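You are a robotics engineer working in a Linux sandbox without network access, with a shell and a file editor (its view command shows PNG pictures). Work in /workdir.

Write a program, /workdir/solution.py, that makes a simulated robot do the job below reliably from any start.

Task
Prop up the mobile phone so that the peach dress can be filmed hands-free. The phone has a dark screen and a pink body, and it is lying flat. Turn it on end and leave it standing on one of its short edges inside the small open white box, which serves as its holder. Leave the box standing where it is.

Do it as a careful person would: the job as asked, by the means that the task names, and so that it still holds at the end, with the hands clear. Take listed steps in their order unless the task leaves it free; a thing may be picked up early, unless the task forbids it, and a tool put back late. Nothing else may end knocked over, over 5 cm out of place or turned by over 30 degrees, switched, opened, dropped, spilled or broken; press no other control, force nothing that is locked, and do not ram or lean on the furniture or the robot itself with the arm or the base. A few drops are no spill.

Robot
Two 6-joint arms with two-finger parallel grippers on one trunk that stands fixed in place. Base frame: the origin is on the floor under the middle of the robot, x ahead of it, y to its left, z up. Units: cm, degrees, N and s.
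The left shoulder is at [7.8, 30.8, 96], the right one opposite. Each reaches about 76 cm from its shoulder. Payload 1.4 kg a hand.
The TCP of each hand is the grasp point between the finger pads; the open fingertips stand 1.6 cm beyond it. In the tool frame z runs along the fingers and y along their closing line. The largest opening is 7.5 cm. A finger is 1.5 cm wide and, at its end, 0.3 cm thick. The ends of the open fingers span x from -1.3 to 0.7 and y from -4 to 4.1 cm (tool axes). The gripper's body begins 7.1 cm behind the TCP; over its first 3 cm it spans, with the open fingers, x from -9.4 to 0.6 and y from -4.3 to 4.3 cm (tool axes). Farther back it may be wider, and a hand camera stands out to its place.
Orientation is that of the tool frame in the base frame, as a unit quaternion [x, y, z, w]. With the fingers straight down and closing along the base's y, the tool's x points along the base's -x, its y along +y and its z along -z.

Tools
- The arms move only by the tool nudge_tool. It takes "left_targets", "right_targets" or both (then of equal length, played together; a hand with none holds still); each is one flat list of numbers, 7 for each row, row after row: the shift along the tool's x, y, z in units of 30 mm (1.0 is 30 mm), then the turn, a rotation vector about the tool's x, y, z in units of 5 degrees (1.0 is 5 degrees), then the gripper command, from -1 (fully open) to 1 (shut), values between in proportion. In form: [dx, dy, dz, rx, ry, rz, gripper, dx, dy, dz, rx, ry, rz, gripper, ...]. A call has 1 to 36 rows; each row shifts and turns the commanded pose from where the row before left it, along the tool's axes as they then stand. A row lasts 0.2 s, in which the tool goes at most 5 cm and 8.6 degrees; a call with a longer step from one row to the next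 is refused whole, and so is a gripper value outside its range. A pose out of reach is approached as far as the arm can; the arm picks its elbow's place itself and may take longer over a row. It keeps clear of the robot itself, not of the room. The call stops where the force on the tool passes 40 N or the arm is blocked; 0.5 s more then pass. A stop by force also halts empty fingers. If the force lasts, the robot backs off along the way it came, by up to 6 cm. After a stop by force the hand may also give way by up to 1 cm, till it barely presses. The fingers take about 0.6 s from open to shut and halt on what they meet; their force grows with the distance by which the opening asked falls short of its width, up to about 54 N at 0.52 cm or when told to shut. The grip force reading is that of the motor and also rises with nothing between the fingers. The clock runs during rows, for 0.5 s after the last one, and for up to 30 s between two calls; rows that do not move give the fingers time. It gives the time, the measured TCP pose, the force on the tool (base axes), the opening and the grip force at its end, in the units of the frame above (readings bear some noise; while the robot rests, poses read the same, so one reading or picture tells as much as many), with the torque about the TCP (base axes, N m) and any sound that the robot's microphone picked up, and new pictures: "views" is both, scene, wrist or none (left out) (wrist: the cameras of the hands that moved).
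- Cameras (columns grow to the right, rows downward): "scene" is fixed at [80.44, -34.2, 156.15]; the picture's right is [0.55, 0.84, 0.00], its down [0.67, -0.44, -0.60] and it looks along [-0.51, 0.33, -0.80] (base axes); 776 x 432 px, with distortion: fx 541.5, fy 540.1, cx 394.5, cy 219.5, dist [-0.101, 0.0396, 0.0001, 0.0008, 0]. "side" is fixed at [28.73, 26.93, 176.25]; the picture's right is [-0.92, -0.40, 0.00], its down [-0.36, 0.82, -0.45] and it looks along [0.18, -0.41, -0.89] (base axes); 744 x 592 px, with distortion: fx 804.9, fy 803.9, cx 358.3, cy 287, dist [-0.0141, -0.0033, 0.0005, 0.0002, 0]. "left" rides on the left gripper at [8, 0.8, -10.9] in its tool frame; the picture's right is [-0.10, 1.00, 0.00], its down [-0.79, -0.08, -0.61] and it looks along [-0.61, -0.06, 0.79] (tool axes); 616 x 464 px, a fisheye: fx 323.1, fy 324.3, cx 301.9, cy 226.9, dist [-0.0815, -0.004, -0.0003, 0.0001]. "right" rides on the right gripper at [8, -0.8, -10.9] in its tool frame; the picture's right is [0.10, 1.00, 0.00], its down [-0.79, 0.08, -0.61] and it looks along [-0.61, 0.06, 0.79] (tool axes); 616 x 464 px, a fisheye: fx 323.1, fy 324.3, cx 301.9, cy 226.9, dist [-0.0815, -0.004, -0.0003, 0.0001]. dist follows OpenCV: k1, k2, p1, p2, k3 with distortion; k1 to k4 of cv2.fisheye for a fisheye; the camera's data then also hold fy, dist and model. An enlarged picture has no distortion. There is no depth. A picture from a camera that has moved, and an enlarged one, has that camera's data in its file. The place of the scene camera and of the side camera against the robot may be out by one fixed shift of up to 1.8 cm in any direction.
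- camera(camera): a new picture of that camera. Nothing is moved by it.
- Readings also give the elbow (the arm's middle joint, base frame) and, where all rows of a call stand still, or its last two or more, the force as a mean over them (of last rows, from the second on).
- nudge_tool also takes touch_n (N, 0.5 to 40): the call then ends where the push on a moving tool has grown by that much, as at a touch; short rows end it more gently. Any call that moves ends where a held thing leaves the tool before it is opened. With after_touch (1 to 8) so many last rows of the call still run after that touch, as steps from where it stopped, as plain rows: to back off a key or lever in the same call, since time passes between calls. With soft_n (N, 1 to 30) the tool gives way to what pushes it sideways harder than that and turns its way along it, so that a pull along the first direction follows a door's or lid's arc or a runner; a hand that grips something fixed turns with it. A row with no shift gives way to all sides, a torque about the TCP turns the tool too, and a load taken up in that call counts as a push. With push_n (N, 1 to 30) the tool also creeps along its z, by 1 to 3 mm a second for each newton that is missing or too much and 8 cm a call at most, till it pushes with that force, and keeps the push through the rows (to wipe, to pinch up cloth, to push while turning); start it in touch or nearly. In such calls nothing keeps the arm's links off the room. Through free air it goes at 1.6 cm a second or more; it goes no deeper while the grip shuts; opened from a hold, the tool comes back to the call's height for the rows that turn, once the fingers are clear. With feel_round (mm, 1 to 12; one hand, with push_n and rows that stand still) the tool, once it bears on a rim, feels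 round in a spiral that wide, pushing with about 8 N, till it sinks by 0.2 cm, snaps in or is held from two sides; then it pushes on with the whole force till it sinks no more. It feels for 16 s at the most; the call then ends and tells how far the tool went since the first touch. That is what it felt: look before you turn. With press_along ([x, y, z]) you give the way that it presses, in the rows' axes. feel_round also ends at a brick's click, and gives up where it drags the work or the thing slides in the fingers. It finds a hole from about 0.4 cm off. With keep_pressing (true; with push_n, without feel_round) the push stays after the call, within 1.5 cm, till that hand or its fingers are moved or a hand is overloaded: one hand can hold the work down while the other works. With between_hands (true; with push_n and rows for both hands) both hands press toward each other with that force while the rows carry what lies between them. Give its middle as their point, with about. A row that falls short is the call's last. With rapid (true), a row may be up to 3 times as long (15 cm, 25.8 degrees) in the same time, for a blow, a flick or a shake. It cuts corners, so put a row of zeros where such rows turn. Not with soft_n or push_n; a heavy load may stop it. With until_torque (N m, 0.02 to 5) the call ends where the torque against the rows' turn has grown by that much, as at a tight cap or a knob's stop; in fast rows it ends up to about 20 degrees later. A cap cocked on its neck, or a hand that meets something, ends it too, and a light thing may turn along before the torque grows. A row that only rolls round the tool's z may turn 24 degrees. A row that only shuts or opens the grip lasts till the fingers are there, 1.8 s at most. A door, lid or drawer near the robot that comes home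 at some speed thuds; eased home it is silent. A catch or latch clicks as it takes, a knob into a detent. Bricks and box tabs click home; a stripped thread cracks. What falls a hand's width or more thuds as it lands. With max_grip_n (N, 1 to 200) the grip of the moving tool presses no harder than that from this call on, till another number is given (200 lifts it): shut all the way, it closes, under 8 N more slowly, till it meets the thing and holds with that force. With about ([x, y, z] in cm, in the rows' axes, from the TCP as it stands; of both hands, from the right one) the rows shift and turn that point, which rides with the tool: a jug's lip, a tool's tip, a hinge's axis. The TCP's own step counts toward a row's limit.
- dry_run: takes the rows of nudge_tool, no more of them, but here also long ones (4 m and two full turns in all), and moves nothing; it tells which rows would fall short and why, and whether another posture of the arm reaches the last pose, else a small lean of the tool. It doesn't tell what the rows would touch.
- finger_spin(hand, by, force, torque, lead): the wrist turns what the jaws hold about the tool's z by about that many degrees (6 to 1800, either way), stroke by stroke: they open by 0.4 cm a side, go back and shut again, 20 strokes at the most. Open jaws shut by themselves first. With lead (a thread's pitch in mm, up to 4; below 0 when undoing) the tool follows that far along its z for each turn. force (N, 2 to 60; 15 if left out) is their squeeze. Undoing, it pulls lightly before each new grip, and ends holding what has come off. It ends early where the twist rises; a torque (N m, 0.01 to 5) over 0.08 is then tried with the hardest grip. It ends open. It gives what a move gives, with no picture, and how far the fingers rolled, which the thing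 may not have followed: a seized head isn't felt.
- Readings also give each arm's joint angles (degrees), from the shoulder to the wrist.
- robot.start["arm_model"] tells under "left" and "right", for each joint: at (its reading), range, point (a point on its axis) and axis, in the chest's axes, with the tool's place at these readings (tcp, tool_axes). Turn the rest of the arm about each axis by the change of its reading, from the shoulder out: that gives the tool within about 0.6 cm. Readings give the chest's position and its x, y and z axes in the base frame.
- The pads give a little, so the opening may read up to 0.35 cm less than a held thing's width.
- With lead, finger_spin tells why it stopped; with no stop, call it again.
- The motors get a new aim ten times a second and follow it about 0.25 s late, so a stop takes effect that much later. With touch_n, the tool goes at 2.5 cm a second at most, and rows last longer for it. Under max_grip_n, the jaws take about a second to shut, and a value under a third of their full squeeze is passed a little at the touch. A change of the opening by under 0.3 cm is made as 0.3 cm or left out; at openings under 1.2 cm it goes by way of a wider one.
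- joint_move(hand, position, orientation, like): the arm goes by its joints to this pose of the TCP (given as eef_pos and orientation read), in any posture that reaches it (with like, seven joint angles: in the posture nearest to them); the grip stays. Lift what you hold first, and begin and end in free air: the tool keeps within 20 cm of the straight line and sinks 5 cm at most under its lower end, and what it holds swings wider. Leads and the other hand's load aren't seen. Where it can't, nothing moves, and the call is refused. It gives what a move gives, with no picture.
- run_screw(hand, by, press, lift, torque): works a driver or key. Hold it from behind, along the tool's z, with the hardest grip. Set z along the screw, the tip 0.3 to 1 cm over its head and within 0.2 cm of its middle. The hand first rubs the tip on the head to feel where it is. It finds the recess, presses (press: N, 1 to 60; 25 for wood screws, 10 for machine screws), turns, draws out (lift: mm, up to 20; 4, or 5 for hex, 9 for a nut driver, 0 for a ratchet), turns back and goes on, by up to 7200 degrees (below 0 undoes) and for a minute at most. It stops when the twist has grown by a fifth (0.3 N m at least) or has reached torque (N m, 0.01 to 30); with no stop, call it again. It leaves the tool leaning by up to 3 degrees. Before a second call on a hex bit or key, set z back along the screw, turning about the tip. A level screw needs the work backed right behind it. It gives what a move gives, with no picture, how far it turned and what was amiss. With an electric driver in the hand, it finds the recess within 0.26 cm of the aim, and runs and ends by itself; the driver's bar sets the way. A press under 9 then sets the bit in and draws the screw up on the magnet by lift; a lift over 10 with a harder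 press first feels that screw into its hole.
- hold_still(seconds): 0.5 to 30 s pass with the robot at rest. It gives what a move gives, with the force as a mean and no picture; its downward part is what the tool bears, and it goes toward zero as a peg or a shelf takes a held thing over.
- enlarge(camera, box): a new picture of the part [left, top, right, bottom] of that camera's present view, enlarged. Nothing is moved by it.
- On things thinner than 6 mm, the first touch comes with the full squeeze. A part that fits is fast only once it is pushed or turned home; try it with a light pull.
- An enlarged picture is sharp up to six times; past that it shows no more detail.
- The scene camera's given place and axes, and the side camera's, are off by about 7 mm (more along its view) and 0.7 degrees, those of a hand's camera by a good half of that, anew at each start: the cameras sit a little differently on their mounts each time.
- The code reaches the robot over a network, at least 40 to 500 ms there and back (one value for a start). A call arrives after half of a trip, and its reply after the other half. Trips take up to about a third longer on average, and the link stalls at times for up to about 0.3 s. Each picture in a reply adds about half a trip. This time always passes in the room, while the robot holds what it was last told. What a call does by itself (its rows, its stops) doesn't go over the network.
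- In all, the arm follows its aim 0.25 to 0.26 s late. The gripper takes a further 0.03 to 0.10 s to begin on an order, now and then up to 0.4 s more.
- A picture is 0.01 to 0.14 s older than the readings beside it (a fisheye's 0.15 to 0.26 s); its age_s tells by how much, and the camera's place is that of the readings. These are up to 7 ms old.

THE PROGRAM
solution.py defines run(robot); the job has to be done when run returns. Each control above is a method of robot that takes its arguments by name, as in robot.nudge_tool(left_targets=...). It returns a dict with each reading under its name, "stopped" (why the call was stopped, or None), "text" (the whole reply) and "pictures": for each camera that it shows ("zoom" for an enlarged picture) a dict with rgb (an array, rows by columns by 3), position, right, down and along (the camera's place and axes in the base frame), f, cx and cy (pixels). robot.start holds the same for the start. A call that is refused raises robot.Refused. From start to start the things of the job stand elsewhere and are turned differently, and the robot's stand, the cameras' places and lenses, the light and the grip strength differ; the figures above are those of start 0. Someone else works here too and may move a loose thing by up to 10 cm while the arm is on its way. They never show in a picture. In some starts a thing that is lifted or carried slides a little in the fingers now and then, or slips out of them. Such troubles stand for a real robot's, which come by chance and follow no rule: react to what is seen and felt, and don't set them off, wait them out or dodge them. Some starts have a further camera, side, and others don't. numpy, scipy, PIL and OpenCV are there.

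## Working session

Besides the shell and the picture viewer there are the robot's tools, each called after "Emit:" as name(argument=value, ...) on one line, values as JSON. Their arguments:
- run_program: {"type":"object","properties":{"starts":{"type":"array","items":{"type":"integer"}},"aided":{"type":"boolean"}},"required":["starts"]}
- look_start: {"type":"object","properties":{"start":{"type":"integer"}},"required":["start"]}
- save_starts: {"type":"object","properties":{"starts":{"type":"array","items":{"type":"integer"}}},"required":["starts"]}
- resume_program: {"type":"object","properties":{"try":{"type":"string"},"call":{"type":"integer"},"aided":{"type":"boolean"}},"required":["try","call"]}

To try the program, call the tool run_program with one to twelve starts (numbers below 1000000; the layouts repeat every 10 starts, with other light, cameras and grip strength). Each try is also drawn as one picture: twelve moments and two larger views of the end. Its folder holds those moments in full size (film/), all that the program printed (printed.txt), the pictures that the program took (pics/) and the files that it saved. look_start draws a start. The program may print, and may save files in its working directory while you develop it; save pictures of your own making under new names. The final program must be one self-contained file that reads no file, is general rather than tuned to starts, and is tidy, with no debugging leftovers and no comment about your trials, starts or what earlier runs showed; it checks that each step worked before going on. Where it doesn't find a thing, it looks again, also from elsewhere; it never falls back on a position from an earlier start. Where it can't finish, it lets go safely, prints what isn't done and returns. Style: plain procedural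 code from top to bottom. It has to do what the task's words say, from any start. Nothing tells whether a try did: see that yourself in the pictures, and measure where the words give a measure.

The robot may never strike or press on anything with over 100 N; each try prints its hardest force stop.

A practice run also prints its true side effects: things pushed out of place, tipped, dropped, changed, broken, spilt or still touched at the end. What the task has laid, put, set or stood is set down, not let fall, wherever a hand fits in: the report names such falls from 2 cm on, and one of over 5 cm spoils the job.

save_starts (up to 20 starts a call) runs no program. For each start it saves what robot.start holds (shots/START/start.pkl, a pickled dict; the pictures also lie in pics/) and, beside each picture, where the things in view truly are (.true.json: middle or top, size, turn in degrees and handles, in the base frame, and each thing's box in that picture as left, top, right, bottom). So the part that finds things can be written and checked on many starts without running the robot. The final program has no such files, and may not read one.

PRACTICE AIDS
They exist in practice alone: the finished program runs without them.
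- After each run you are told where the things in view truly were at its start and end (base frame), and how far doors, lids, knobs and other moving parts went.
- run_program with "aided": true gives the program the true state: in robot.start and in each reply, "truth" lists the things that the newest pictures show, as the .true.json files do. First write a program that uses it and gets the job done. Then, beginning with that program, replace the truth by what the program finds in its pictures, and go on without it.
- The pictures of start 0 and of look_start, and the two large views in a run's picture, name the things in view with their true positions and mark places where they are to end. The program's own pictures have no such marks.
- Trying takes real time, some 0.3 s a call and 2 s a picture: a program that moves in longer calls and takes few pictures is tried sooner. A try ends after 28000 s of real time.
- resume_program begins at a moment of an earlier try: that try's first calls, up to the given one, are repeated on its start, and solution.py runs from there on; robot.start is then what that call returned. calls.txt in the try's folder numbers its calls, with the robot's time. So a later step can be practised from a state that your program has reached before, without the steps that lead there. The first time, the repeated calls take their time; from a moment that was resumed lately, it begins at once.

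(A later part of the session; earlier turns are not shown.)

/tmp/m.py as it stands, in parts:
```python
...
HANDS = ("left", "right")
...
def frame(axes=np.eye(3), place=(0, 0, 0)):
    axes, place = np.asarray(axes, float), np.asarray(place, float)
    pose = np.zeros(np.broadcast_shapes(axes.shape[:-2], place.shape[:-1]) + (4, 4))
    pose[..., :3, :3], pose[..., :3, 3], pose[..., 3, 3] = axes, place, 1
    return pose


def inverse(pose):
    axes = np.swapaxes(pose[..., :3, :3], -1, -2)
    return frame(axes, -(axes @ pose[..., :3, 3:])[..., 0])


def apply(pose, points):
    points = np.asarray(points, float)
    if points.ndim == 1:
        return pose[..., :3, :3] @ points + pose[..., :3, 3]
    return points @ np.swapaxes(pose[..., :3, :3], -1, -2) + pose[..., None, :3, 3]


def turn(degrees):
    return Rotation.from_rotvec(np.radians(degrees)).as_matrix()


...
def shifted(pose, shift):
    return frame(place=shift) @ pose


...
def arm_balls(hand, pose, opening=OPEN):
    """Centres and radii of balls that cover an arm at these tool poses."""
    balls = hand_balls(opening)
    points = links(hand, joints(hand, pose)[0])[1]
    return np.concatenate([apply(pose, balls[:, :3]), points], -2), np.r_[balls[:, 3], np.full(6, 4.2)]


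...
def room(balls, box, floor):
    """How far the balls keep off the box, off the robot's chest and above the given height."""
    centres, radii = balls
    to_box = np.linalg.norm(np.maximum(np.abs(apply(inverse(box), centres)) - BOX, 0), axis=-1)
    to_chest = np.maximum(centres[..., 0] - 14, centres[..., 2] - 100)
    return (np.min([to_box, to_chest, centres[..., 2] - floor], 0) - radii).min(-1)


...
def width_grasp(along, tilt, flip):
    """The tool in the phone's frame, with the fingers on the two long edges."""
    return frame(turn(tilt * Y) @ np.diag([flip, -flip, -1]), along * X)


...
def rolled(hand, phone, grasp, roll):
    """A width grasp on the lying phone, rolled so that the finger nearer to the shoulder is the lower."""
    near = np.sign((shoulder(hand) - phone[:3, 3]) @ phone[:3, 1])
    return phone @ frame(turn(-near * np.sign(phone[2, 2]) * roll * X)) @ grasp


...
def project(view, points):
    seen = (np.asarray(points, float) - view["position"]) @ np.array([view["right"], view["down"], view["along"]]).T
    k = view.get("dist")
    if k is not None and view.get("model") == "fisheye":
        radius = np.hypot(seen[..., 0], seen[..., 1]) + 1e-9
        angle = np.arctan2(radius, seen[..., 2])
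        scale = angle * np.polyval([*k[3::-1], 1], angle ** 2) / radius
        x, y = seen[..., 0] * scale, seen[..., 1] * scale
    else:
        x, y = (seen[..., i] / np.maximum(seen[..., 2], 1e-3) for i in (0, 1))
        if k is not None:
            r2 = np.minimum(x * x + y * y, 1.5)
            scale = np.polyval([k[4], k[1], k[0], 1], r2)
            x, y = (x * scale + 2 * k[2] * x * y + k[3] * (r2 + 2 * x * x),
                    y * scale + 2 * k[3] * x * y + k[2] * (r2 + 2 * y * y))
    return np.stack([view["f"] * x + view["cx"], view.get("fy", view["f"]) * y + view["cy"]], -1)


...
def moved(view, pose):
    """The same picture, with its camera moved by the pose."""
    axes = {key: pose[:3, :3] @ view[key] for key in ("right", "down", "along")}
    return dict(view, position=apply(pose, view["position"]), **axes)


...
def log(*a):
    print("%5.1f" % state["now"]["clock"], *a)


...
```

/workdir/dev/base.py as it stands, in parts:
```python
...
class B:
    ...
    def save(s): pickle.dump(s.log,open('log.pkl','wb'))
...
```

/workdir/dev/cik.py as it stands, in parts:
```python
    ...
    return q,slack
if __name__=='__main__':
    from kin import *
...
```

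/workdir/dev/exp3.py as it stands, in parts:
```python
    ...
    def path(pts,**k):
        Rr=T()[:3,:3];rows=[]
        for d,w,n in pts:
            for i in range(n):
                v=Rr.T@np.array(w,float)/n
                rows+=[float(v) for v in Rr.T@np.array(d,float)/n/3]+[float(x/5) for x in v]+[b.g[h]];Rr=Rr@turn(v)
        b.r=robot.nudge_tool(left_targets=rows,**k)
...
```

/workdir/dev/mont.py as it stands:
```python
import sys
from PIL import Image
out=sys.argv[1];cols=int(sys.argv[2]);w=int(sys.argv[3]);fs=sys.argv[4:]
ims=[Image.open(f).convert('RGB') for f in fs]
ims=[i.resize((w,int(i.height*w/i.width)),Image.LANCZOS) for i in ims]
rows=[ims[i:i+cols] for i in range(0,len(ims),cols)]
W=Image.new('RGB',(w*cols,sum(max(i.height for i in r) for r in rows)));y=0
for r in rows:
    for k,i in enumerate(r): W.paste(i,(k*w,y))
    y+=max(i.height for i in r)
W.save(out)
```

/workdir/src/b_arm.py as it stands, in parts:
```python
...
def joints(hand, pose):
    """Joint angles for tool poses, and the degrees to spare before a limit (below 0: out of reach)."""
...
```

Emit:
run_program(starts=[0,2,4], aided=true)

```text
start 0: the program ran to its end; ended at 58 s after 36 calls; force stops 0; side effects: phone is still touched; picture: runs/006_start0/film.png
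truly, at the start (base frame, cm): phone middle [54.0, 6.0, 84.6], turned -90.0 degrees; small gift box top [44.9, -25.6, 80.3], turned -177.0 degrees; small gift box middle [44.9, -25.6, 84.8], turned -177.0 degrees; record key middle [54.0, 0.2, 85.2], slid to -0.0 (shut 0.0, open 0.2); tape dispenser middle [52.0, -41.0, 83.6], turned -90.0 degrees; glasses case lid middle [54.0, 6.0, 83.5], turned to -0.0 degrees (shut 0.0, open 105.0); glasses case middle [54.0, 6.0, 81.0], turned -90.0 degrees
truly, at the end (base frame, cm): phone middle [47.6, 2.0, 93.7], turned -22.0 degrees; small gift box top [44.9, -25.6, 80.3], turned -177.0 degrees; record key middle [53.1, 0.2, 92.9], slid to -0.0 (shut 0.0, open 0.2); glasses case lid middle [54.0, 6.0, 83.5], turned to -0.0 degrees (shut 0.0, open 105.0); glasses case middle [54.0, 6.0, 81.0], turned -90.0 degrees; polish lid middle [73.0, -9.0, 81.5], turned -90.0 degrees; polish tin middle [73.0, -9.0, 80.8], turned -90.0 degrees; small gift box middle [44.9, -25.6, 84.8], turned -177.0 degrees; third bench drawer middle [60.8, -11.3, 67.3], slid to -0.0 (shut 0.0, open 34.0); polish dauber middle [72.0, -18.0, 83.7], turned -90.0 degrees; shoe brush middle [82.5, -15.0, 82.0], turned -85.0 degrees; tape dispenser middle [52.0, -41.0, 83.6], turned -90.0 degrees
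truly, parts that move: record key slides from 0 (shut) to 2 (open) mm: -0 at the start, -0 to -0 on the way, -0 at the end; glasses case lid turns from 0 (shut) to 105 (open) degrees: -0 at the start, -0 to -0 on the way, -0 at the end; second bench drawer slides from 0 (shut) to 340 (open) mm: 0 at the start, 0 to 0 on the way, 0 at the end; third bench drawer slides from 0 (shut) to 340 (open) mm: -0 at the start, -0 to -0 on the way, -0 at the end
  0.0       TRUE phone [54.0, 6.0, 84.6] -90.0 0
  0.0       TRUE small gift box [44.9, -25.6, 84.8] -177.0 0
  0.0       TRUE glasses case [54.0, 6.0, 81.0] -90.0 0
  0.0 box scene 0.79 [ 45.   -24.77  84.53] [0.07 0.87 3.37]
  0.0 box side 0.60 [ 45.8  -25.13  84.22] [-0.18 -0.09  3.48]
  0.0 phone scene 0.80 [54.14  6.81 84.15] [ 1.1   0.43 89.78] [0.69 0.01]
  0.0 phone side 0.82 [54.97  6.44 84.05] [-0.25 -0.73 89.94] [0.46 0.01]
  0.0 plan 2.7 left [-0.5  0.   0. ] [ 0.77  0.   -0.64] 0
  0.0 travel right 3.2 0 0 13
  8.8 travel left 0.0 0 0 25
 14.4 mount left 0.82 [ 0.54  0.13 -0.87] [-0.07 -0.21  0.07]
 14.4 see left 0.69 [-0.84 -1.04  0.71] [-1.65 -3.51 -3.51]
 14.4  aim [-9.99  0.92 -3.47] [-1.92 -3.62 -3.97]
 17.5 see left 0.66 [ 0.38 -0.02 -0.2 ] [ 0.09  0.9  -0.2 ]
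 17.5  aim [ 0.27 -0.55 -0.2 ] [0.22 0.69 0.11]
 19.6 see left 0.63 [ 0.11  0.11 -0.09] [-0.21 -0.49  0.25]
 19.6  aim [ 0.31 -0.14 -0.12] [-0.24 -0.26  0.26]
 21.8 see left 0.65 [-0.03 -0.09  0.02] [-0.23 -0.11 -0.19]
 21.8  aim [-0.14  0.11  0.05] [-0.55 -0.17 -0.1 ]
 24.4 see left 0.65 [ 0.16 -0.15 -0.12] [0.1  0.07 0.85]
 24.4  down [0.18 0.29] [-0.64 -0.17  2.18] [-8.0, 2.4, 3.5]
 26.3 see left 0.70 [ 0.08 -0.13  0.15] [-0.25 -0.84  0.62]
 26.3  aim [ 0.12  0.94 -0.24] [ 0.61 -8.37  1.94]
 28.7 see left 0.66 [-0.17 -0.12 -0.  ] [ 0.53  0.62 -0.59]
 28.7  aim [-0.52 -0.04  0.3 ] [-0.21 -0.   -0.67]
 31.0 see left 0.65 [0.08 0.03 0.03] [0.15 0.46 0.14]
 31.0  aim [ 0.01 -0.05  0.03] [ 0.01  0.68 -0.17]
 33.6       TRUE phone [54.4, 5.7, 84.6] -88.0 0
 33.6 see left 0.53 [ 0.07  0.31 -0.12] [-0.68  0.12  0.59]
 33.6  down [-1.48 -1.43] [-1.12 -0.15  0.52] [-4.8, 1.5, -0.1]
 35.1  shut 7.3
 38.4       TRUE phone [54.5, 14.8, 89.0] -89.0 3
 38.4 see left 0.62 [ 0.06 -0.07 -0.11] [-2.85  0.31 -0.76]
 38.4  held 7.26 52.8
 38.4 travel left -0.1 3 0 20
 43.3       TRUE phone [47.7, 2.1, 93.7] -22.0 33
 43.3 see left 0.65 [-0.02  0.03 -0.09] [ 0.29 -1.94  0.63]
 43.3  held 7.26 52.6
 43.3 travel right -0.3 6 0 35
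 51.1 mount right 0.79 [ 0.39  0.23 -0.15] [ 0.01 -0.15  0.01]
 51.1 see right 0.69 [0.23 1.11 3.24] [ 2.42 -7.52  3.85]
 57.5 see left 0.64 [ 0.02 -0.01  0.01] [-0.   -0.12  0.11]
 57.5  held 7.26 52.9

start 2: the program ran to its end; ended at 48 s after 27 calls; force stops 0; side effects: phone is still touched; picture: runs/006_start2/film.png
truly, at the start (base frame, cm): phone middle [54.0, 6.0, 84.6], turned -90.0 degrees; small gift box top [44.9, -18.2, 80.3], turned -76.0 degrees; small gift box middle [44.9, -18.2, 84.8], turned -76.0 degrees; glasses case lid middle [54.0, 6.0, 83.5], turned to -0.0 degrees (shut 0.0, open 105.0); record key middle [54.0, 0.2, 85.2], slid to -0.0 (shut 0.0, open 0.2); glasses case middle [54.0, 6.0, 81.0], turned -90.0 degrees; tape dispenser middle [52.0, -41.0, 83.6], turned -90.0 degrees; third bench drawer middle [60.8, -11.3, 67.3], slid to -0.0 (shut 0.0, open 34.0)
truly, at the end (base frame, cm): phone middle [46.8, 14.5, 93.2], turned -28.0 degrees; small gift box top [44.9, -18.2, 80.3], turned -76.0 degrees; record key middle [52.0, 12.1, 92.5], slid to -0.0 (shut 0.0, open 0.2); glasses case lid middle [54.0, 6.0, 83.5], turned to -0.0 degrees (shut 0.0, open 105.0); glasses case middle [54.0, 6.0, 81.0], turned -90.0 degrees; small gift box middle [44.9, -18.2, 84.8], turned -76.0 degrees; polish lid middle [73.0, -9.0, 81.5], turned -90.0 degrees; polish tin middle [73.0, -9.0, 80.8], turned -90.0 degrees; second bench drawer middle [60.8, 39.2, 67.3], slid to 0.0 (shut 0.0, open 34.0); third bench drawer middle [60.8, -11.3, 67.3], slid to -0.0 (shut 0.0, open 34.0); polish dauber middle [72.0, -18.0, 83.7], turned -90.0 degrees
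truly, parts that move: glasses case lid turns from 0 (shut) to 105 (open) degrees: -0 at the start, -0 to -0 on the way, -0 at the end; record key slides from 0 (shut) to 2 (open) mm: -0 at the start, -0 to -0 on the way, -0 at the end; third bench drawer slides from 0 (shut) to 340 (open) mm: -0 at the start, -0 to -0 on the way, -0 at the end; second bench drawer slides from 0 (shut) to 340 (open) mm: 0 at the start, 0 to 0 on the way, 0 at the end
  0.0       TRUE phone [54.0, 6.0, 84.6] -90.0 0
  0.0       TRUE small gift box [44.9, -18.2, 84.8] -76.0 0
  0.0       TRUE glasses case [54.0, 6.0, 81.0] -90.0 0
  0.0 box scene 0.72 [ 44.27 -18.49  83.48] [ -0.27   0.08 103.92]
  0.0 box side 0.40 [ 44.05 -16.14  86.56] [ 0.76 -0.87 14.73]
  0.0 phone scene 0.81 [53.71  5.55 83.38] [-0.6  -0.47 89.53] [1.27 0.01]
  0.0 phone side 0.84 [52.27  5.39 83.67] [ 0.01 -0.18 90.  ] [0.98 0.03]
  0.0 plan 2.6 left [-0.5  0.   0. ] [ 0.87  0.   -0.5 ] 0
  0.0 travel right 3.2 0 0 16
  9.1 travel left 0.7 0 0 26
 14.7 mount left 0.82 [ 0.69 -0.07 -0.59] [ 0.05 -0.04 -0.08]
 14.7 see left 0.74 [ 2.41 -0.16  1.18] [-1.96 -3.42  0.67]
 14.7  aim [-8.27 -1.77 -4.59] [-2.39 -3.36  0.65]
 17.5 see left 0.63 [-0.48 -0.39 -0.1 ] [-0.56  0.33 -0.43]
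 17.5  aim [-0.33  0.3  -0.05] [-0.02 -0.31 -0.09]
 19.8 see left 0.65 [0.   0.05 0.  ] [-0.05  0.07 -0.01]
 19.8  aim [ 0.07  0.06 -0.16] [-0.1   0.45 -0.38]
 22.5 see left 0.63 [ 0.21  0.13 -0.25] [-0.06 -0.49  0.93]
 22.5  down [-1.44 -1.44] [-0.74 -0.06  0.62] [-10.8, 3.2, -1.1]
 24.0  shut 7.28
 27.3       TRUE phone [53.7, 14.3, 90.6] -89.0 3
 27.3 see left 0.63 [ 0.11 -0.05  0.03] [-0.06  0.06 -0.08]
 27.3  held 7.28 55.5
 27.3 travel left -0.1 3 0 19
 31.9       TRUE phone [46.8, 14.5, 93.2] -28.0 30
 31.9 see left 0.62 [-0.17 -0.14 -0.13] [ 0.3  -2.03  0.95]
 31.9  held 7.25 55.7
 31.9 travel right 0.0 0 0 41
 41.5 mount right 0.77 [-0.07 -0.34  0.03] [ 0.24 -0.02 -0.04]
 41.5 see right 0.71 [-1.65 -0.33  1.37] [-0.    4.    0.11]
 47.9 see left 0.62 [-0.01  0.01  0.01] [ 0.09 -0.09 -0.08]
 47.9  held 7.25 55.7

start 4: the program ran to its end; ended at 22 s after 12 calls; force stops 0; side effects: phone is still touched; picture: runs/006_start4/film.png
truly, at the start (base frame, cm): phone middle [59.0, 11.0, 84.6], turned -90.0 degrees; small gift box top [52.8, -6.4, 80.3], turned 109.0 degrees; small gift box middle [52.8, -6.4, 84.8], turned 109.0 degrees; record key middle [59.0, 5.2, 85.2], slid to -0.0 (shut 0.0, open 0.2); glasses case lid middle [59.0, 11.0, 83.5], turned to -0.0 degrees (shut 0.0, open 105.0); glasses case middle [59.0, 11.0, 81.0], turned -90.0 degrees; tape dispenser middle [57.0, -36.0, 83.6], turned -90.0 degrees
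truly, at the end (base frame, cm): phone middle [59.0, 11.0, 84.6], turned -90.0 degrees; small gift box top [52.8, -6.4, 80.3], turned 109.0 degrees; record key middle [59.0, 5.2, 85.2], slid to -0.0 (shut 0.0, open 0.2); glasses case lid middle [59.0, 11.0, 83.5], turned to -0.0 degrees (shut 0.0, open 105.0); glasses case middle [59.0, 11.0, 81.0], turned -90.0 degrees; small gift box middle [52.8, -6.4, 84.8], turned 109.0 degrees; polish lid middle [78.0, -4.0, 81.5], turned -90.0 degrees; polish tin middle [78.0, -4.0, 80.8], turned -90.0 degrees; third bench drawer middle [65.8, -6.3, 67.3], slid to -0.0 (shut 0.0, open 34.0); polish dauber middle [77.0, -13.0, 83.7], turned -90.0 degrees; shoe brush middle [87.5, -10.0, 82.0], turned -85.0 degrees; tape dispenser middle [57.0, -36.0, 83.6], turned -90.0 degrees; second bench drawer middle [65.8, 44.2, 67.3], slid to 0.0 (shut 0.0, open 34.0)
truly, parts that move: record key slides from 0 (shut) to 2 (open) mm: -0 at the start, -0 to -0 on the way, -0 at the end; glasses case lid turns from 0 (shut) to 105 (open) degrees: -0 at the start, -0 to -0 on the way, -0 at the end; third bench drawer slides from 0 (shut) to 340 (open) mm: -0 at the start, -0 to -0 on the way, -0 at the end; second bench drawer slides from 0 (shut) to 340 (open) mm: 0 at the start, 0 to 0 on the way, 0 at the end
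  0.0       TRUE phone [59.0, 11.0, 84.6] -90.0 0
  0.0       TRUE small gift box [52.8, -6.4, 84.8] 109.0 0
  0.0       TRUE glasses case [59.0, 11.0, 81.0] -90.0 0
  0.0 box scene 0.78 [54.94 -5.59 83.62] [  0.08  -0.08 109.01]
  0.0 phone scene 0.45 [61.02 11.89 83.46] [ 0.18  0.14 90.55] [0.74 0.02]
  0.0 phone side 0.58 [59.53 11.14 84.02] [ 0.9  -0.07 90.23] [0.99 0.01]
  0.0 plan 1.3 left [-2.5  0.   0. ] [ 0.77  0.   -0.64] 12
  0.0 travel right 3.2 0 0 17
  9.6 travel left 0.0 0 0 28
 15.8 mount left 0.84 [ 0.56  0.32 -0.51] [ 0.05 -0.04 -0.06]
 15.8 see left 0.75 [-0.75  0.02 -0.91] [ 0.67  5.21 -1.19]
 15.8  aim [-8.87  0.07 -4.57] [ 0.11  5.33 -1.43]
 19.3 see left 0.74 [ 0.64 -0.11  0.18] [ 0.8   0.82 -0.49]
 19.3  aim [-0.2  -0.49 -0.46] [1.83 1.64 0.08]
 21.8 see left 0.31 [0.19 1.47 0.54] [-0.47 -2.93  1.93]
```

View /workdir/runs/006_start0/film.png

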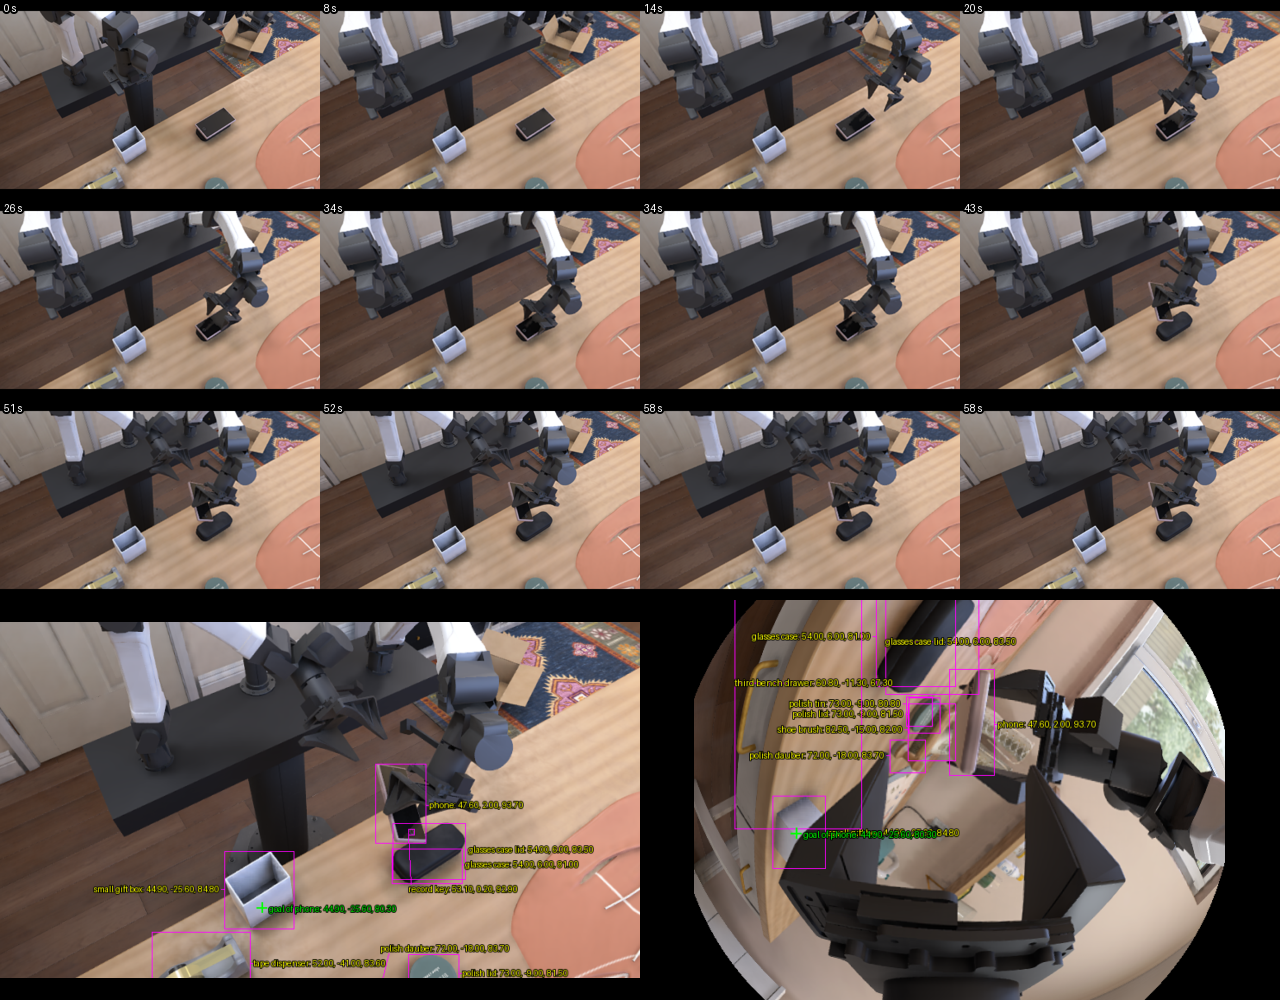

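```bash
cd /workdir; cat > dev/show.py <<'E'
import sys,pickle
from m import *
from PIL import Image
def draw(view,model,pose,img,col):
    E=model(apply(inverse(pose),view['position']))
    P=apply(pose,E[:,:3])
    for u in project(view,P):
        cv2.circle(img,tuple(int(round(v)) for v in np.clip(u,-1e4,1e4)),2,col,-1)
def corrected(e):
    c=e['cam'];v=e['pic']
    return moved(v,e['tools'][c]@e['mounts'][c]@inverse(e['tools'][c])) if c in HANDS else v
def load(run): return pickle.load(open(f'/workdir/runs/{run}/log.pkl','rb'))
def montage(ims,cols,w,out='/workdir/v.png'):
    ims=[Image.fromarray(i) for i in ims]
    ims=[i.resize((w,int(i.height*w/i.width)),Image.LANCZOS) for i in ims]
    rows=[ims[i:i+cols] for i in range(0,len(ims),cols)]
    W=Image.new('RGB',(w*cols,sum(max(i.height for i in r) for r in rows)));y=0
    for r in rows:
        for k,i in enumerate(r): W.paste(i,(k*w,y))
        y+=max(i.height for i in r)
    W.save(out)
if __name__=='__main__':
    ims=[]
    for a in sys.argv[3:]:
        run,idx=a.split(':');L=load(run)
        for i in idx.split(','):
            e=L[int(i)];v=corrected(e);img=v['rgb'].copy()
            for f in e.get('fits',[]):
                pv=moved(v,f['shift']) if 'shift' in f else v
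                draw(pv,box_edges if f.get('box') else phone_edges,f['pose'],img,(255,0,0) if f.get('box') else (0,255,0))
            cv2.putText(img,'%s %d %s %.0fs'%(run[-8:],e['n'],e['cam'],e['clock']),(5,22),0,.8,(255,255,0),2)
            ims.append(img)
    montage(ims,int(sys.argv[1]),int(sys.argv[2]))
E
cd dev; python3 show.py 3 460 006_start0:5,6,9,12,13,14,16 006_start2:-3 006_start4:-1 && echo ok
```

```text
ok
```

View /workdir/v.png

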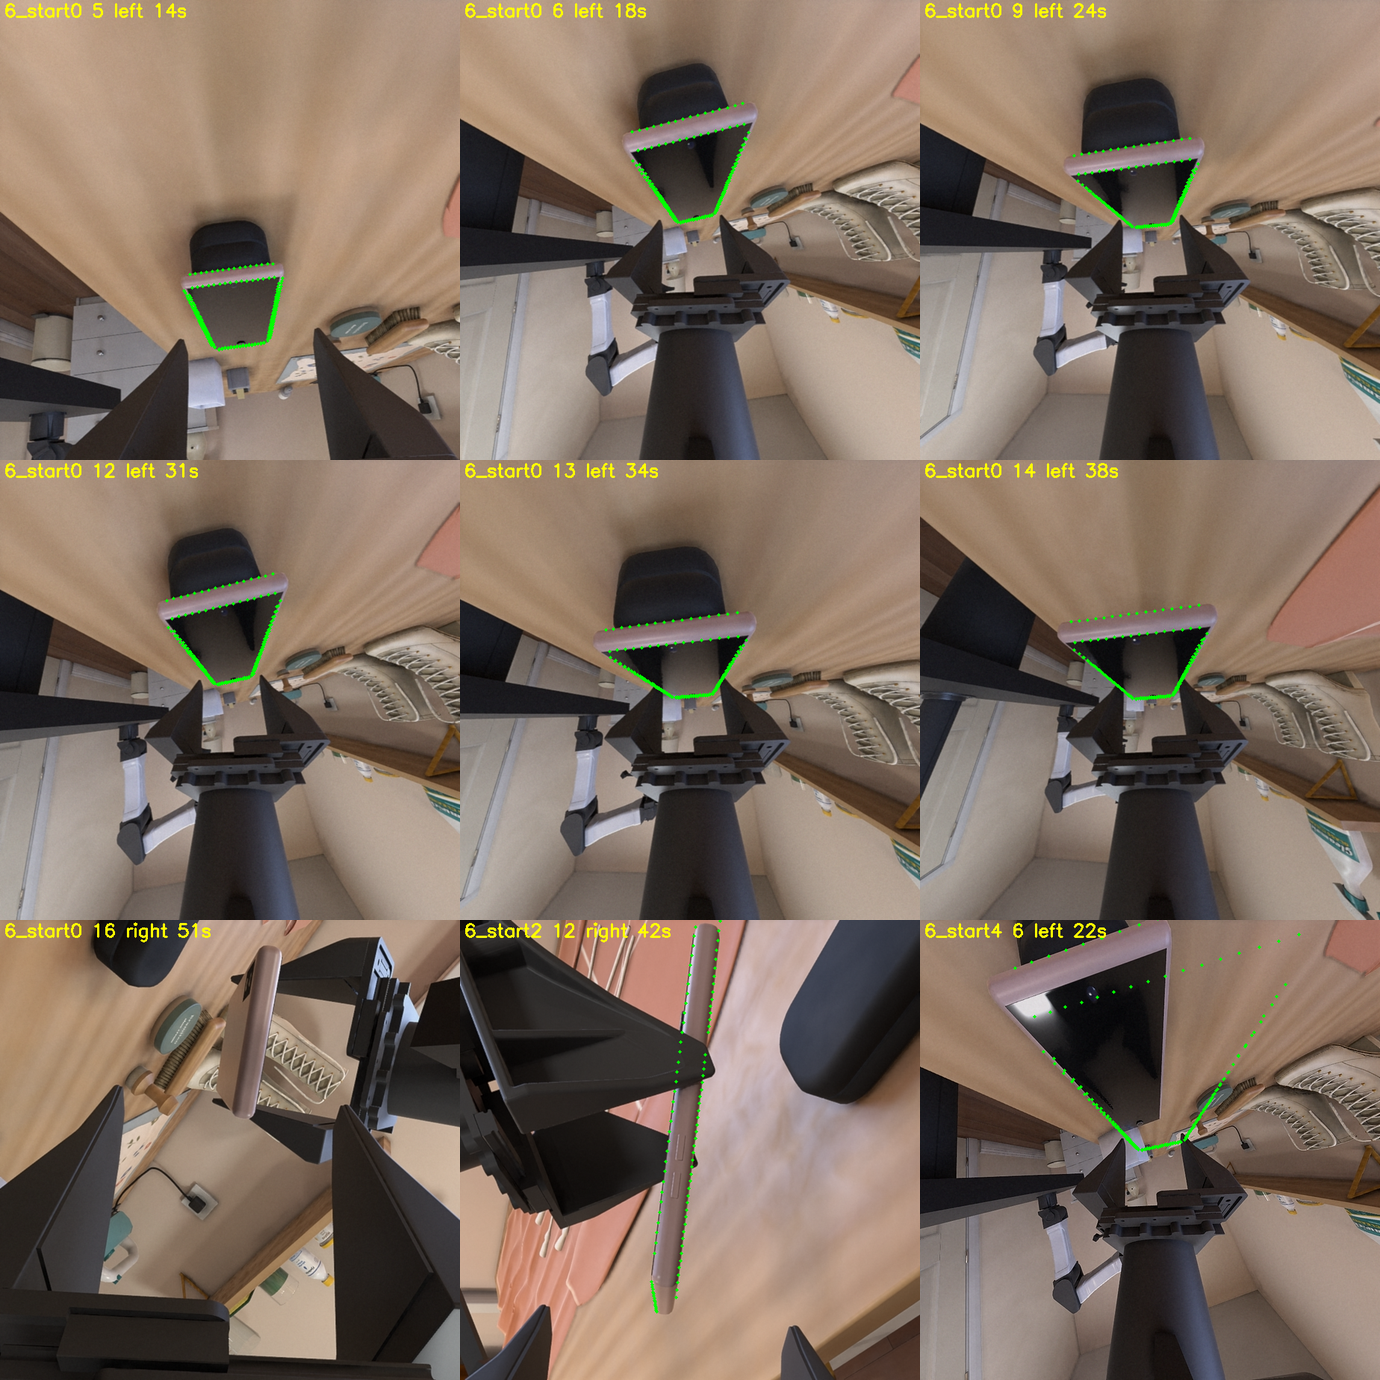

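```bash
cd /workdir/dev; cat ../runs/006_start4/calls.txt; python3 - <<'E'
from show import *
L=load('006_start4');ims=[]
for e in L[-3:]:
    v=corrected(e);T=e['tools']['left'];f=e['fits'][0]
    print(e['n'],v['f'],v.get('age_s'),T[:3,3],joints('left',T),(inverse(f['guess'])@T)[:3,3],(inverse(f['pose'])@T)[:3,3])
    img=v['rgb'].copy();draw(v,phone_edges,f['guess'],img,(255,0,0));draw(v,phone_edges,f['pose'],img,(0,255,0));ims.append(img)
montage(ims,3,500)
E
```

```text
1 0.7 s enlarge
2 2.5 s enlarge
3 3.8 s enlarge
4 8.5 s nudge_tool
5 9.6 s nudge_tool
6 15.8 s nudge_tool
7 16.1 s enlarge
8 16.6 s enlarge
9 19.3 s nudge_tool
10 19.6 s enlarge
11 21.8 s nudge_tool
12 22.1 s enlarge
4 265.8 0.23 [58.96 17.43 91.82] (array([  6.22,  51.17,  48.8 ,  62.81,  52.24, -81.83]), np.float64(11.975615420337995)) [6.29 0.55 7.27] [6.37 0.67 8.08]
5 175.9 0.217 [58.56  8.67 87.84] (array([ 15.28,  60.69,  39.98,  60.84,  52.77, -72.77]), np.float64(6.726497665427438)) [-2.44  0.56  4.19] [-2.3   1.23  3.97]
6 143.6 0.23 [58.26  8.55 85.28] (array([ 15.91,  69.5 ,  27.3 ,  69.09,  54.37, -72.02]), np.float64(1.8001183568317458)) [-2.49  1.25  1.39] [-3.94  1.45  0.91]
```

View /workdir/v.png

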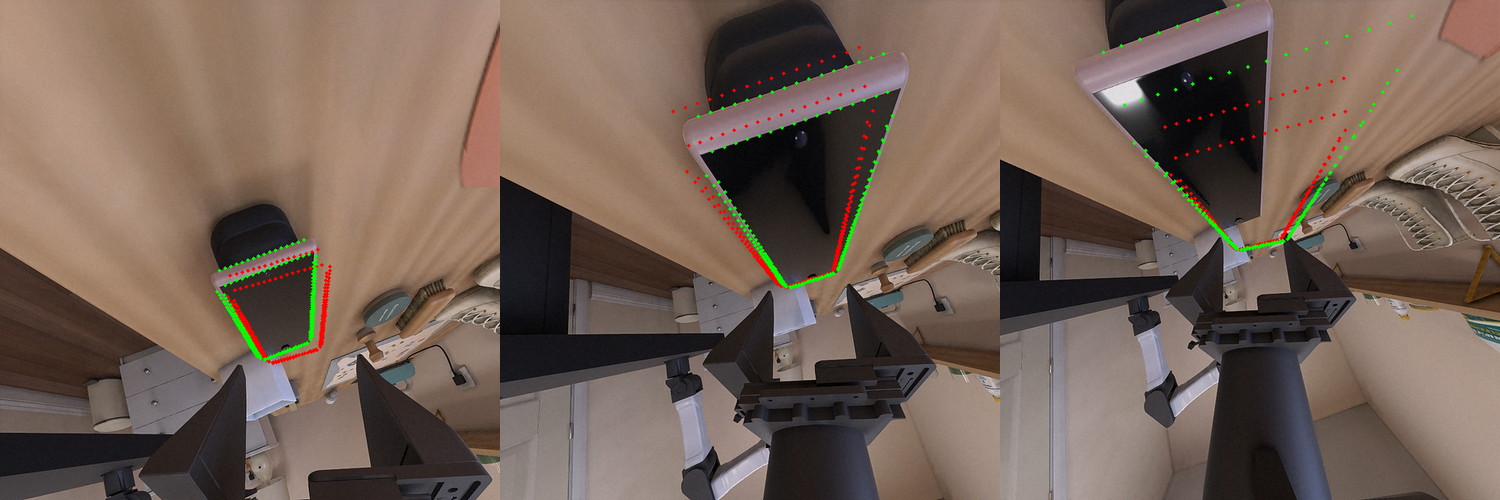

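```bash
cd /workdir/dev; python3 - <<'E'
from show import *
for r in('006_start4','006_start0','006_start2'):
  L=load(r);print(r)
  for e in L:
    if e['cam']=='left':
        v=e['pic'];T=e['tools']['left']
        print(e['n'],'%.0f'%v['f'],v.get('age_s'),T[:3,3],apply(inverse(T),v['position']),joints('left',T)[0])
E
ls ../runs/006_start4/film; cat ../runs/006_start4/printed.txt | tail -3
```

```text
006_start4
3 556 0.226 [58.96 17.43 91.82] [  8.08   0.81 -11.1 ] [  6.22  51.17  48.8   62.81  52.24 -81.83]
4 266 0.23 [58.96 17.43 91.82] [  8.08   0.82 -11.09] [  6.22  51.17  48.8   62.81  52.24 -81.83]
5 176 0.217 [58.56  8.67 87.84] [  8.03   0.76 -11.1 ] [ 15.28  60.69  39.98  60.84  52.77 -72.77]
6 144 0.23 [58.26  8.55 85.28] [  7.94   1.05 -11.1 ] [ 15.91  69.5   27.3   69.09  54.37 -72.02]
006_start0
4 554 0.202 [54.58 15.06 91.74] [  7.97   0.86 -10.97] [  9.42  42.52  63.73  58.17  52.28 -77.73]
5 318 0.206 [54.58 15.06 91.74] [  7.97   0.86 -10.96] [  9.42  42.52  63.73  58.17  52.28 -77.73]
6 144 0.193 [53.09  4.8  88.49] [  8.06   0.85 -11.03] [ 21.14  42.84  72.53  39.66  53.83 -68.52]
7 144 0.21 [53.58  4.85 88.34] [  8.09   0.89 -11.07] [ 20.91  44.48  69.83  41.35  53.85 -68.7 ]
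8 144 0.218 [53.83  5.21 88.19] [  8.03   0.85 -11.02] [ 20.47  44.69  69.79  41.24  53.88 -69.07]
9 144 0.204 [54.76  4.69 87.07] [  8.02   0.84 -11.04] [ 19.34  55.07  53.14  53.56  49.35 -69.01]
10 144 0.197 [54.84  4.64 88.56] [  8.05   0.84 -11.1 ] [ 19.52  55.94  47.85  58.54  49.89 -69.14]
11 144 0.215 [53.78  5.16 87.94] [  8.03   0.82 -11.04] [ 20.75  43.78  72.15  38.42  54.73 -67.24]
12 144 0.21 [53.83  4.66 88.26] [  7.98   0.84 -11.03] [ 21.25  44.06  71.03  38.96  54.8  -67.09]
13 144 0.196 [54.89  4.25 85.49] [  8.02   0.86 -11.  ] [ 20.44  57.55  51.24  53.45  51.98 -67.39]
14 144 0.196 [55.04 13.37 89.98] [  8.03   0.79 -11.05] [ 10.68  56.14  42.62  73.73  50.48 -79.73]
15 144 0.194 [49.01  1.6  94.28] [  7.96   0.82 -11.03] [23.95 40.34 64.82 46.71 63.87 16.66]
19 144 0.207 [48.94  1.58 94.3 ] [  7.97   0.81 -11.01] [24.   40.34 64.75 46.9  63.82 16.57]
006_start2
4 554 0.199 [51.67 13.23 93.25] [  7.89   0.75 -10.94] [ 15.95  36.69  67.76  59.2   63.82 -72.41]
5 361 0.206 [51.67 13.23 93.25] [  7.9    0.75 -10.93] [ 15.95  36.69  67.76  59.2   63.82 -72.41]
6 182 0.215 [53.63  4.82 89.02] [  7.84   0.78 -10.97] [ 24.18  45.06  64.92  45.95  65.06 -62.8 ]
7 191 0.201 [53.39  4.48 89.14] [  7.89   0.77 -10.95] [ 24.79  44.03  66.64  44.34  65.72 -62.04]
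8 144 0.187 [54.44  4.32 86.04] [  7.85   0.83 -10.97] [ 23.29  57.    48.81  56.59  61.74 -62.75]
9 144 0.189 [54.08 12.97 91.96] [  7.88   0.77 -10.95] [ 14.36  52.64  42.51  74.83  60.37 -72.81]
10 144 0.214 [47.97 14.03 94.19] [  7.96   0.66 -10.94] [10.42 35.84 69.88 59.06 59.77 -4.31]
14 144 0.206 [47.94 14.07 94.17] [  7.98   0.68 -10.94] [10.41 35.84 69.88 59.16 59.88 -4.25]
00_0s.png
01_0s.png
02_8s.png
03_8s.png
04_8s.png
05_16s.png
06_16s.png
07_22s.png
08_22s.png
09_22s.png
10_22s.png
11_22s.png
 19.3 see left 0.74 [ 0.64 -0.11  0.18] [ 0.8   0.82 -0.49]
 19.3  aim [-0.2  -0.49 -0.46] [1.83 1.64 0.08]
 21.8 see left 0.31 [0.19 1.47 0.54] [-0.47 -2.93  1.93]
```

```bash
cd /workdir; python3 dev/mont.py v.png 2 700 runs/006_start4/film/06_16s.png runs/006_start4/film/07_22s.png runs/006_start4/film/09_22s.png runs/006_start4/film/11_22s.png; ls runs/006_start4/pics; cat runs/006_start4/pics/*12*.json | head -c 1500
```

```text
000_left.json
000_left.png
000_right.json
000_right.png
000_scene.json
000_scene.png
000_side.json
000_side.png
001_zoom.json
001_zoom.png
002_zoom.json
002_zoom.png
003_zoom.json
003_zoom.png
009_zoom.json
009_zoom.png
010_zoom.json
010_zoom.png
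012_zoom.json
012_zoom.png
015_zoom.json
015_zoom.png
{"position": [59.23, 21.96, 91.17], "right": [0.9758, -0.0985, 0.195], "down": [-0.2113, -0.1988, 0.957], "along": [-0.0556, -0.9751, -0.2148], "f": 175.9, "cx": 377.1, "cy": 377.1, "age_s": 0.217}
```

View /workdir/runs/006_start4/film.png

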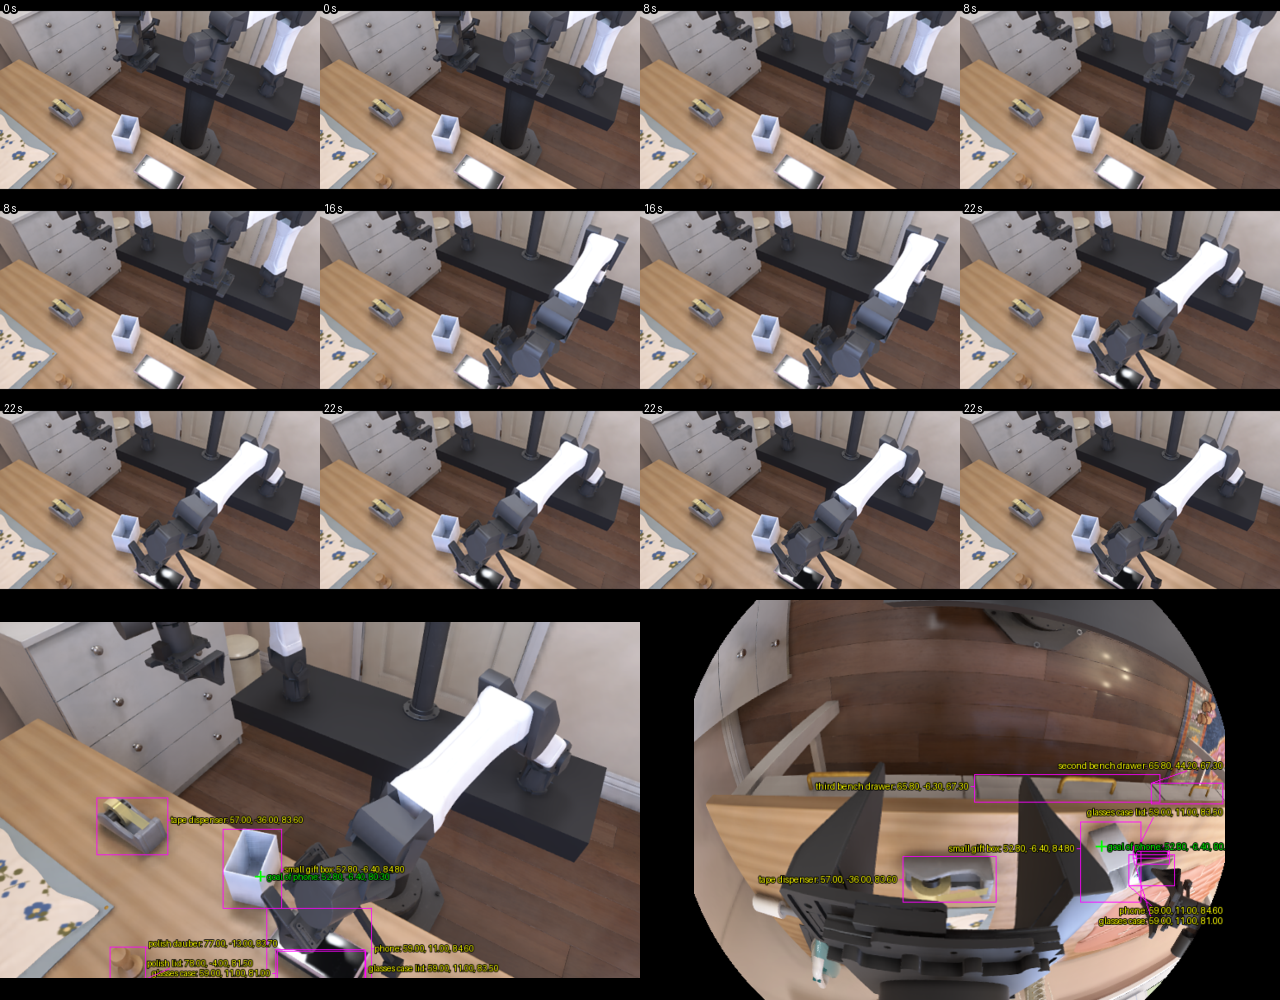

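```bash
cd /workdir/dev; cat > /tmp/t5.py <<'E'
import sys;sys.path.insert(0,'/workdir/dev')
from m import *
ph=frame(turn(90*Z),[59.5,11,85.3]);box=frame(turn(109*Z),[52.8,-6.4,84.85])
for f in(1,-1):
  for gx in(-2.5,-.5,1.5,4.4):
    s='f%2d gx%4.1f'%(f,gx)
    for th in(10,20,30,40,50):
        s+=' |'
        for roll in(8,12,16):
            T=rolled('left',ph,width_grasp(gx,th,f),roll)
            s+=' %4.1f'%(joints('left',np.array([T,shifted(T,3*Z)]))[1].min()/3)
        s+=' (%.0f)'%room(arm_balls('left',T),box,80)
    print(s)
E
python3 /tmp/t5.py
```

```text
f 1 gx-2.5 | -5.8 -3.2 -0.6 (4) | -3.2 -0.6  2.1 (6) | -0.9  1.7  4.4 (7) |  1.2  3.7  6.3 (7) |  3.0  5.4  7.7 (4)
f 1 gx-0.5 | -4.6 -2.0  0.6 (6) | -2.3  0.4  3.1 (7) | -0.2  2.5  5.2 (7) |  1.7  4.2  6.8 (7) |  3.2  5.6  8.0 (4)
f 1 gx 1.5 | -3.5 -0.9  1.8 (7) | -1.4  1.3  4.0 (7) |  0.5  3.2  5.8 (7) |  2.0  4.6  7.2 (7) |  3.2  5.7  8.1 (4)
f 1 gx 4.4 | -2.1  0.6  3.3 (7) | -0.3  2.4  5.2 (7) |  1.1  3.9  6.6 (7) |  2.3  4.9  7.5 (7) |  3.0  5.5  8.0 (4)
f-1 gx-2.5 | -0.9  1.7  4.1 (6) |  0.9  3.3  4.9 (5) |  2.3  4.5  5.6 (4) |  3.2  5.2  6.0 (3) |  3.8  5.5  6.2 (1)
f-1 gx-0.5 | -0.2  2.4  4.8 (6) |  1.4  3.9  5.7 (5) |  2.6  4.8  6.3 (4) |  3.3  5.3  6.9 (3) |  3.6  5.3  7.0 (1)
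f-1 gx 1.5 |  0.5  3.1  5.5 (6) |  1.8  4.3  6.4 (5) |  2.7  5.0  7.1 (4) |  3.2  5.2  7.2 (3) |  3.3  5.0  6.7 (1)
f-1 gx 4.4 |  1.1  3.8  6.4 (6) |  2.1  4.6  7.1 (5) |  2.7  4.9  7.2 (4) |  2.8  4.8  6.8 (3) |  2.5  4.2  5.9 (1)
```

```bash
cd /workdir/dev; python3 show.py 2 700 006_start0:17,15 && echo ok
```

```text
ok
```

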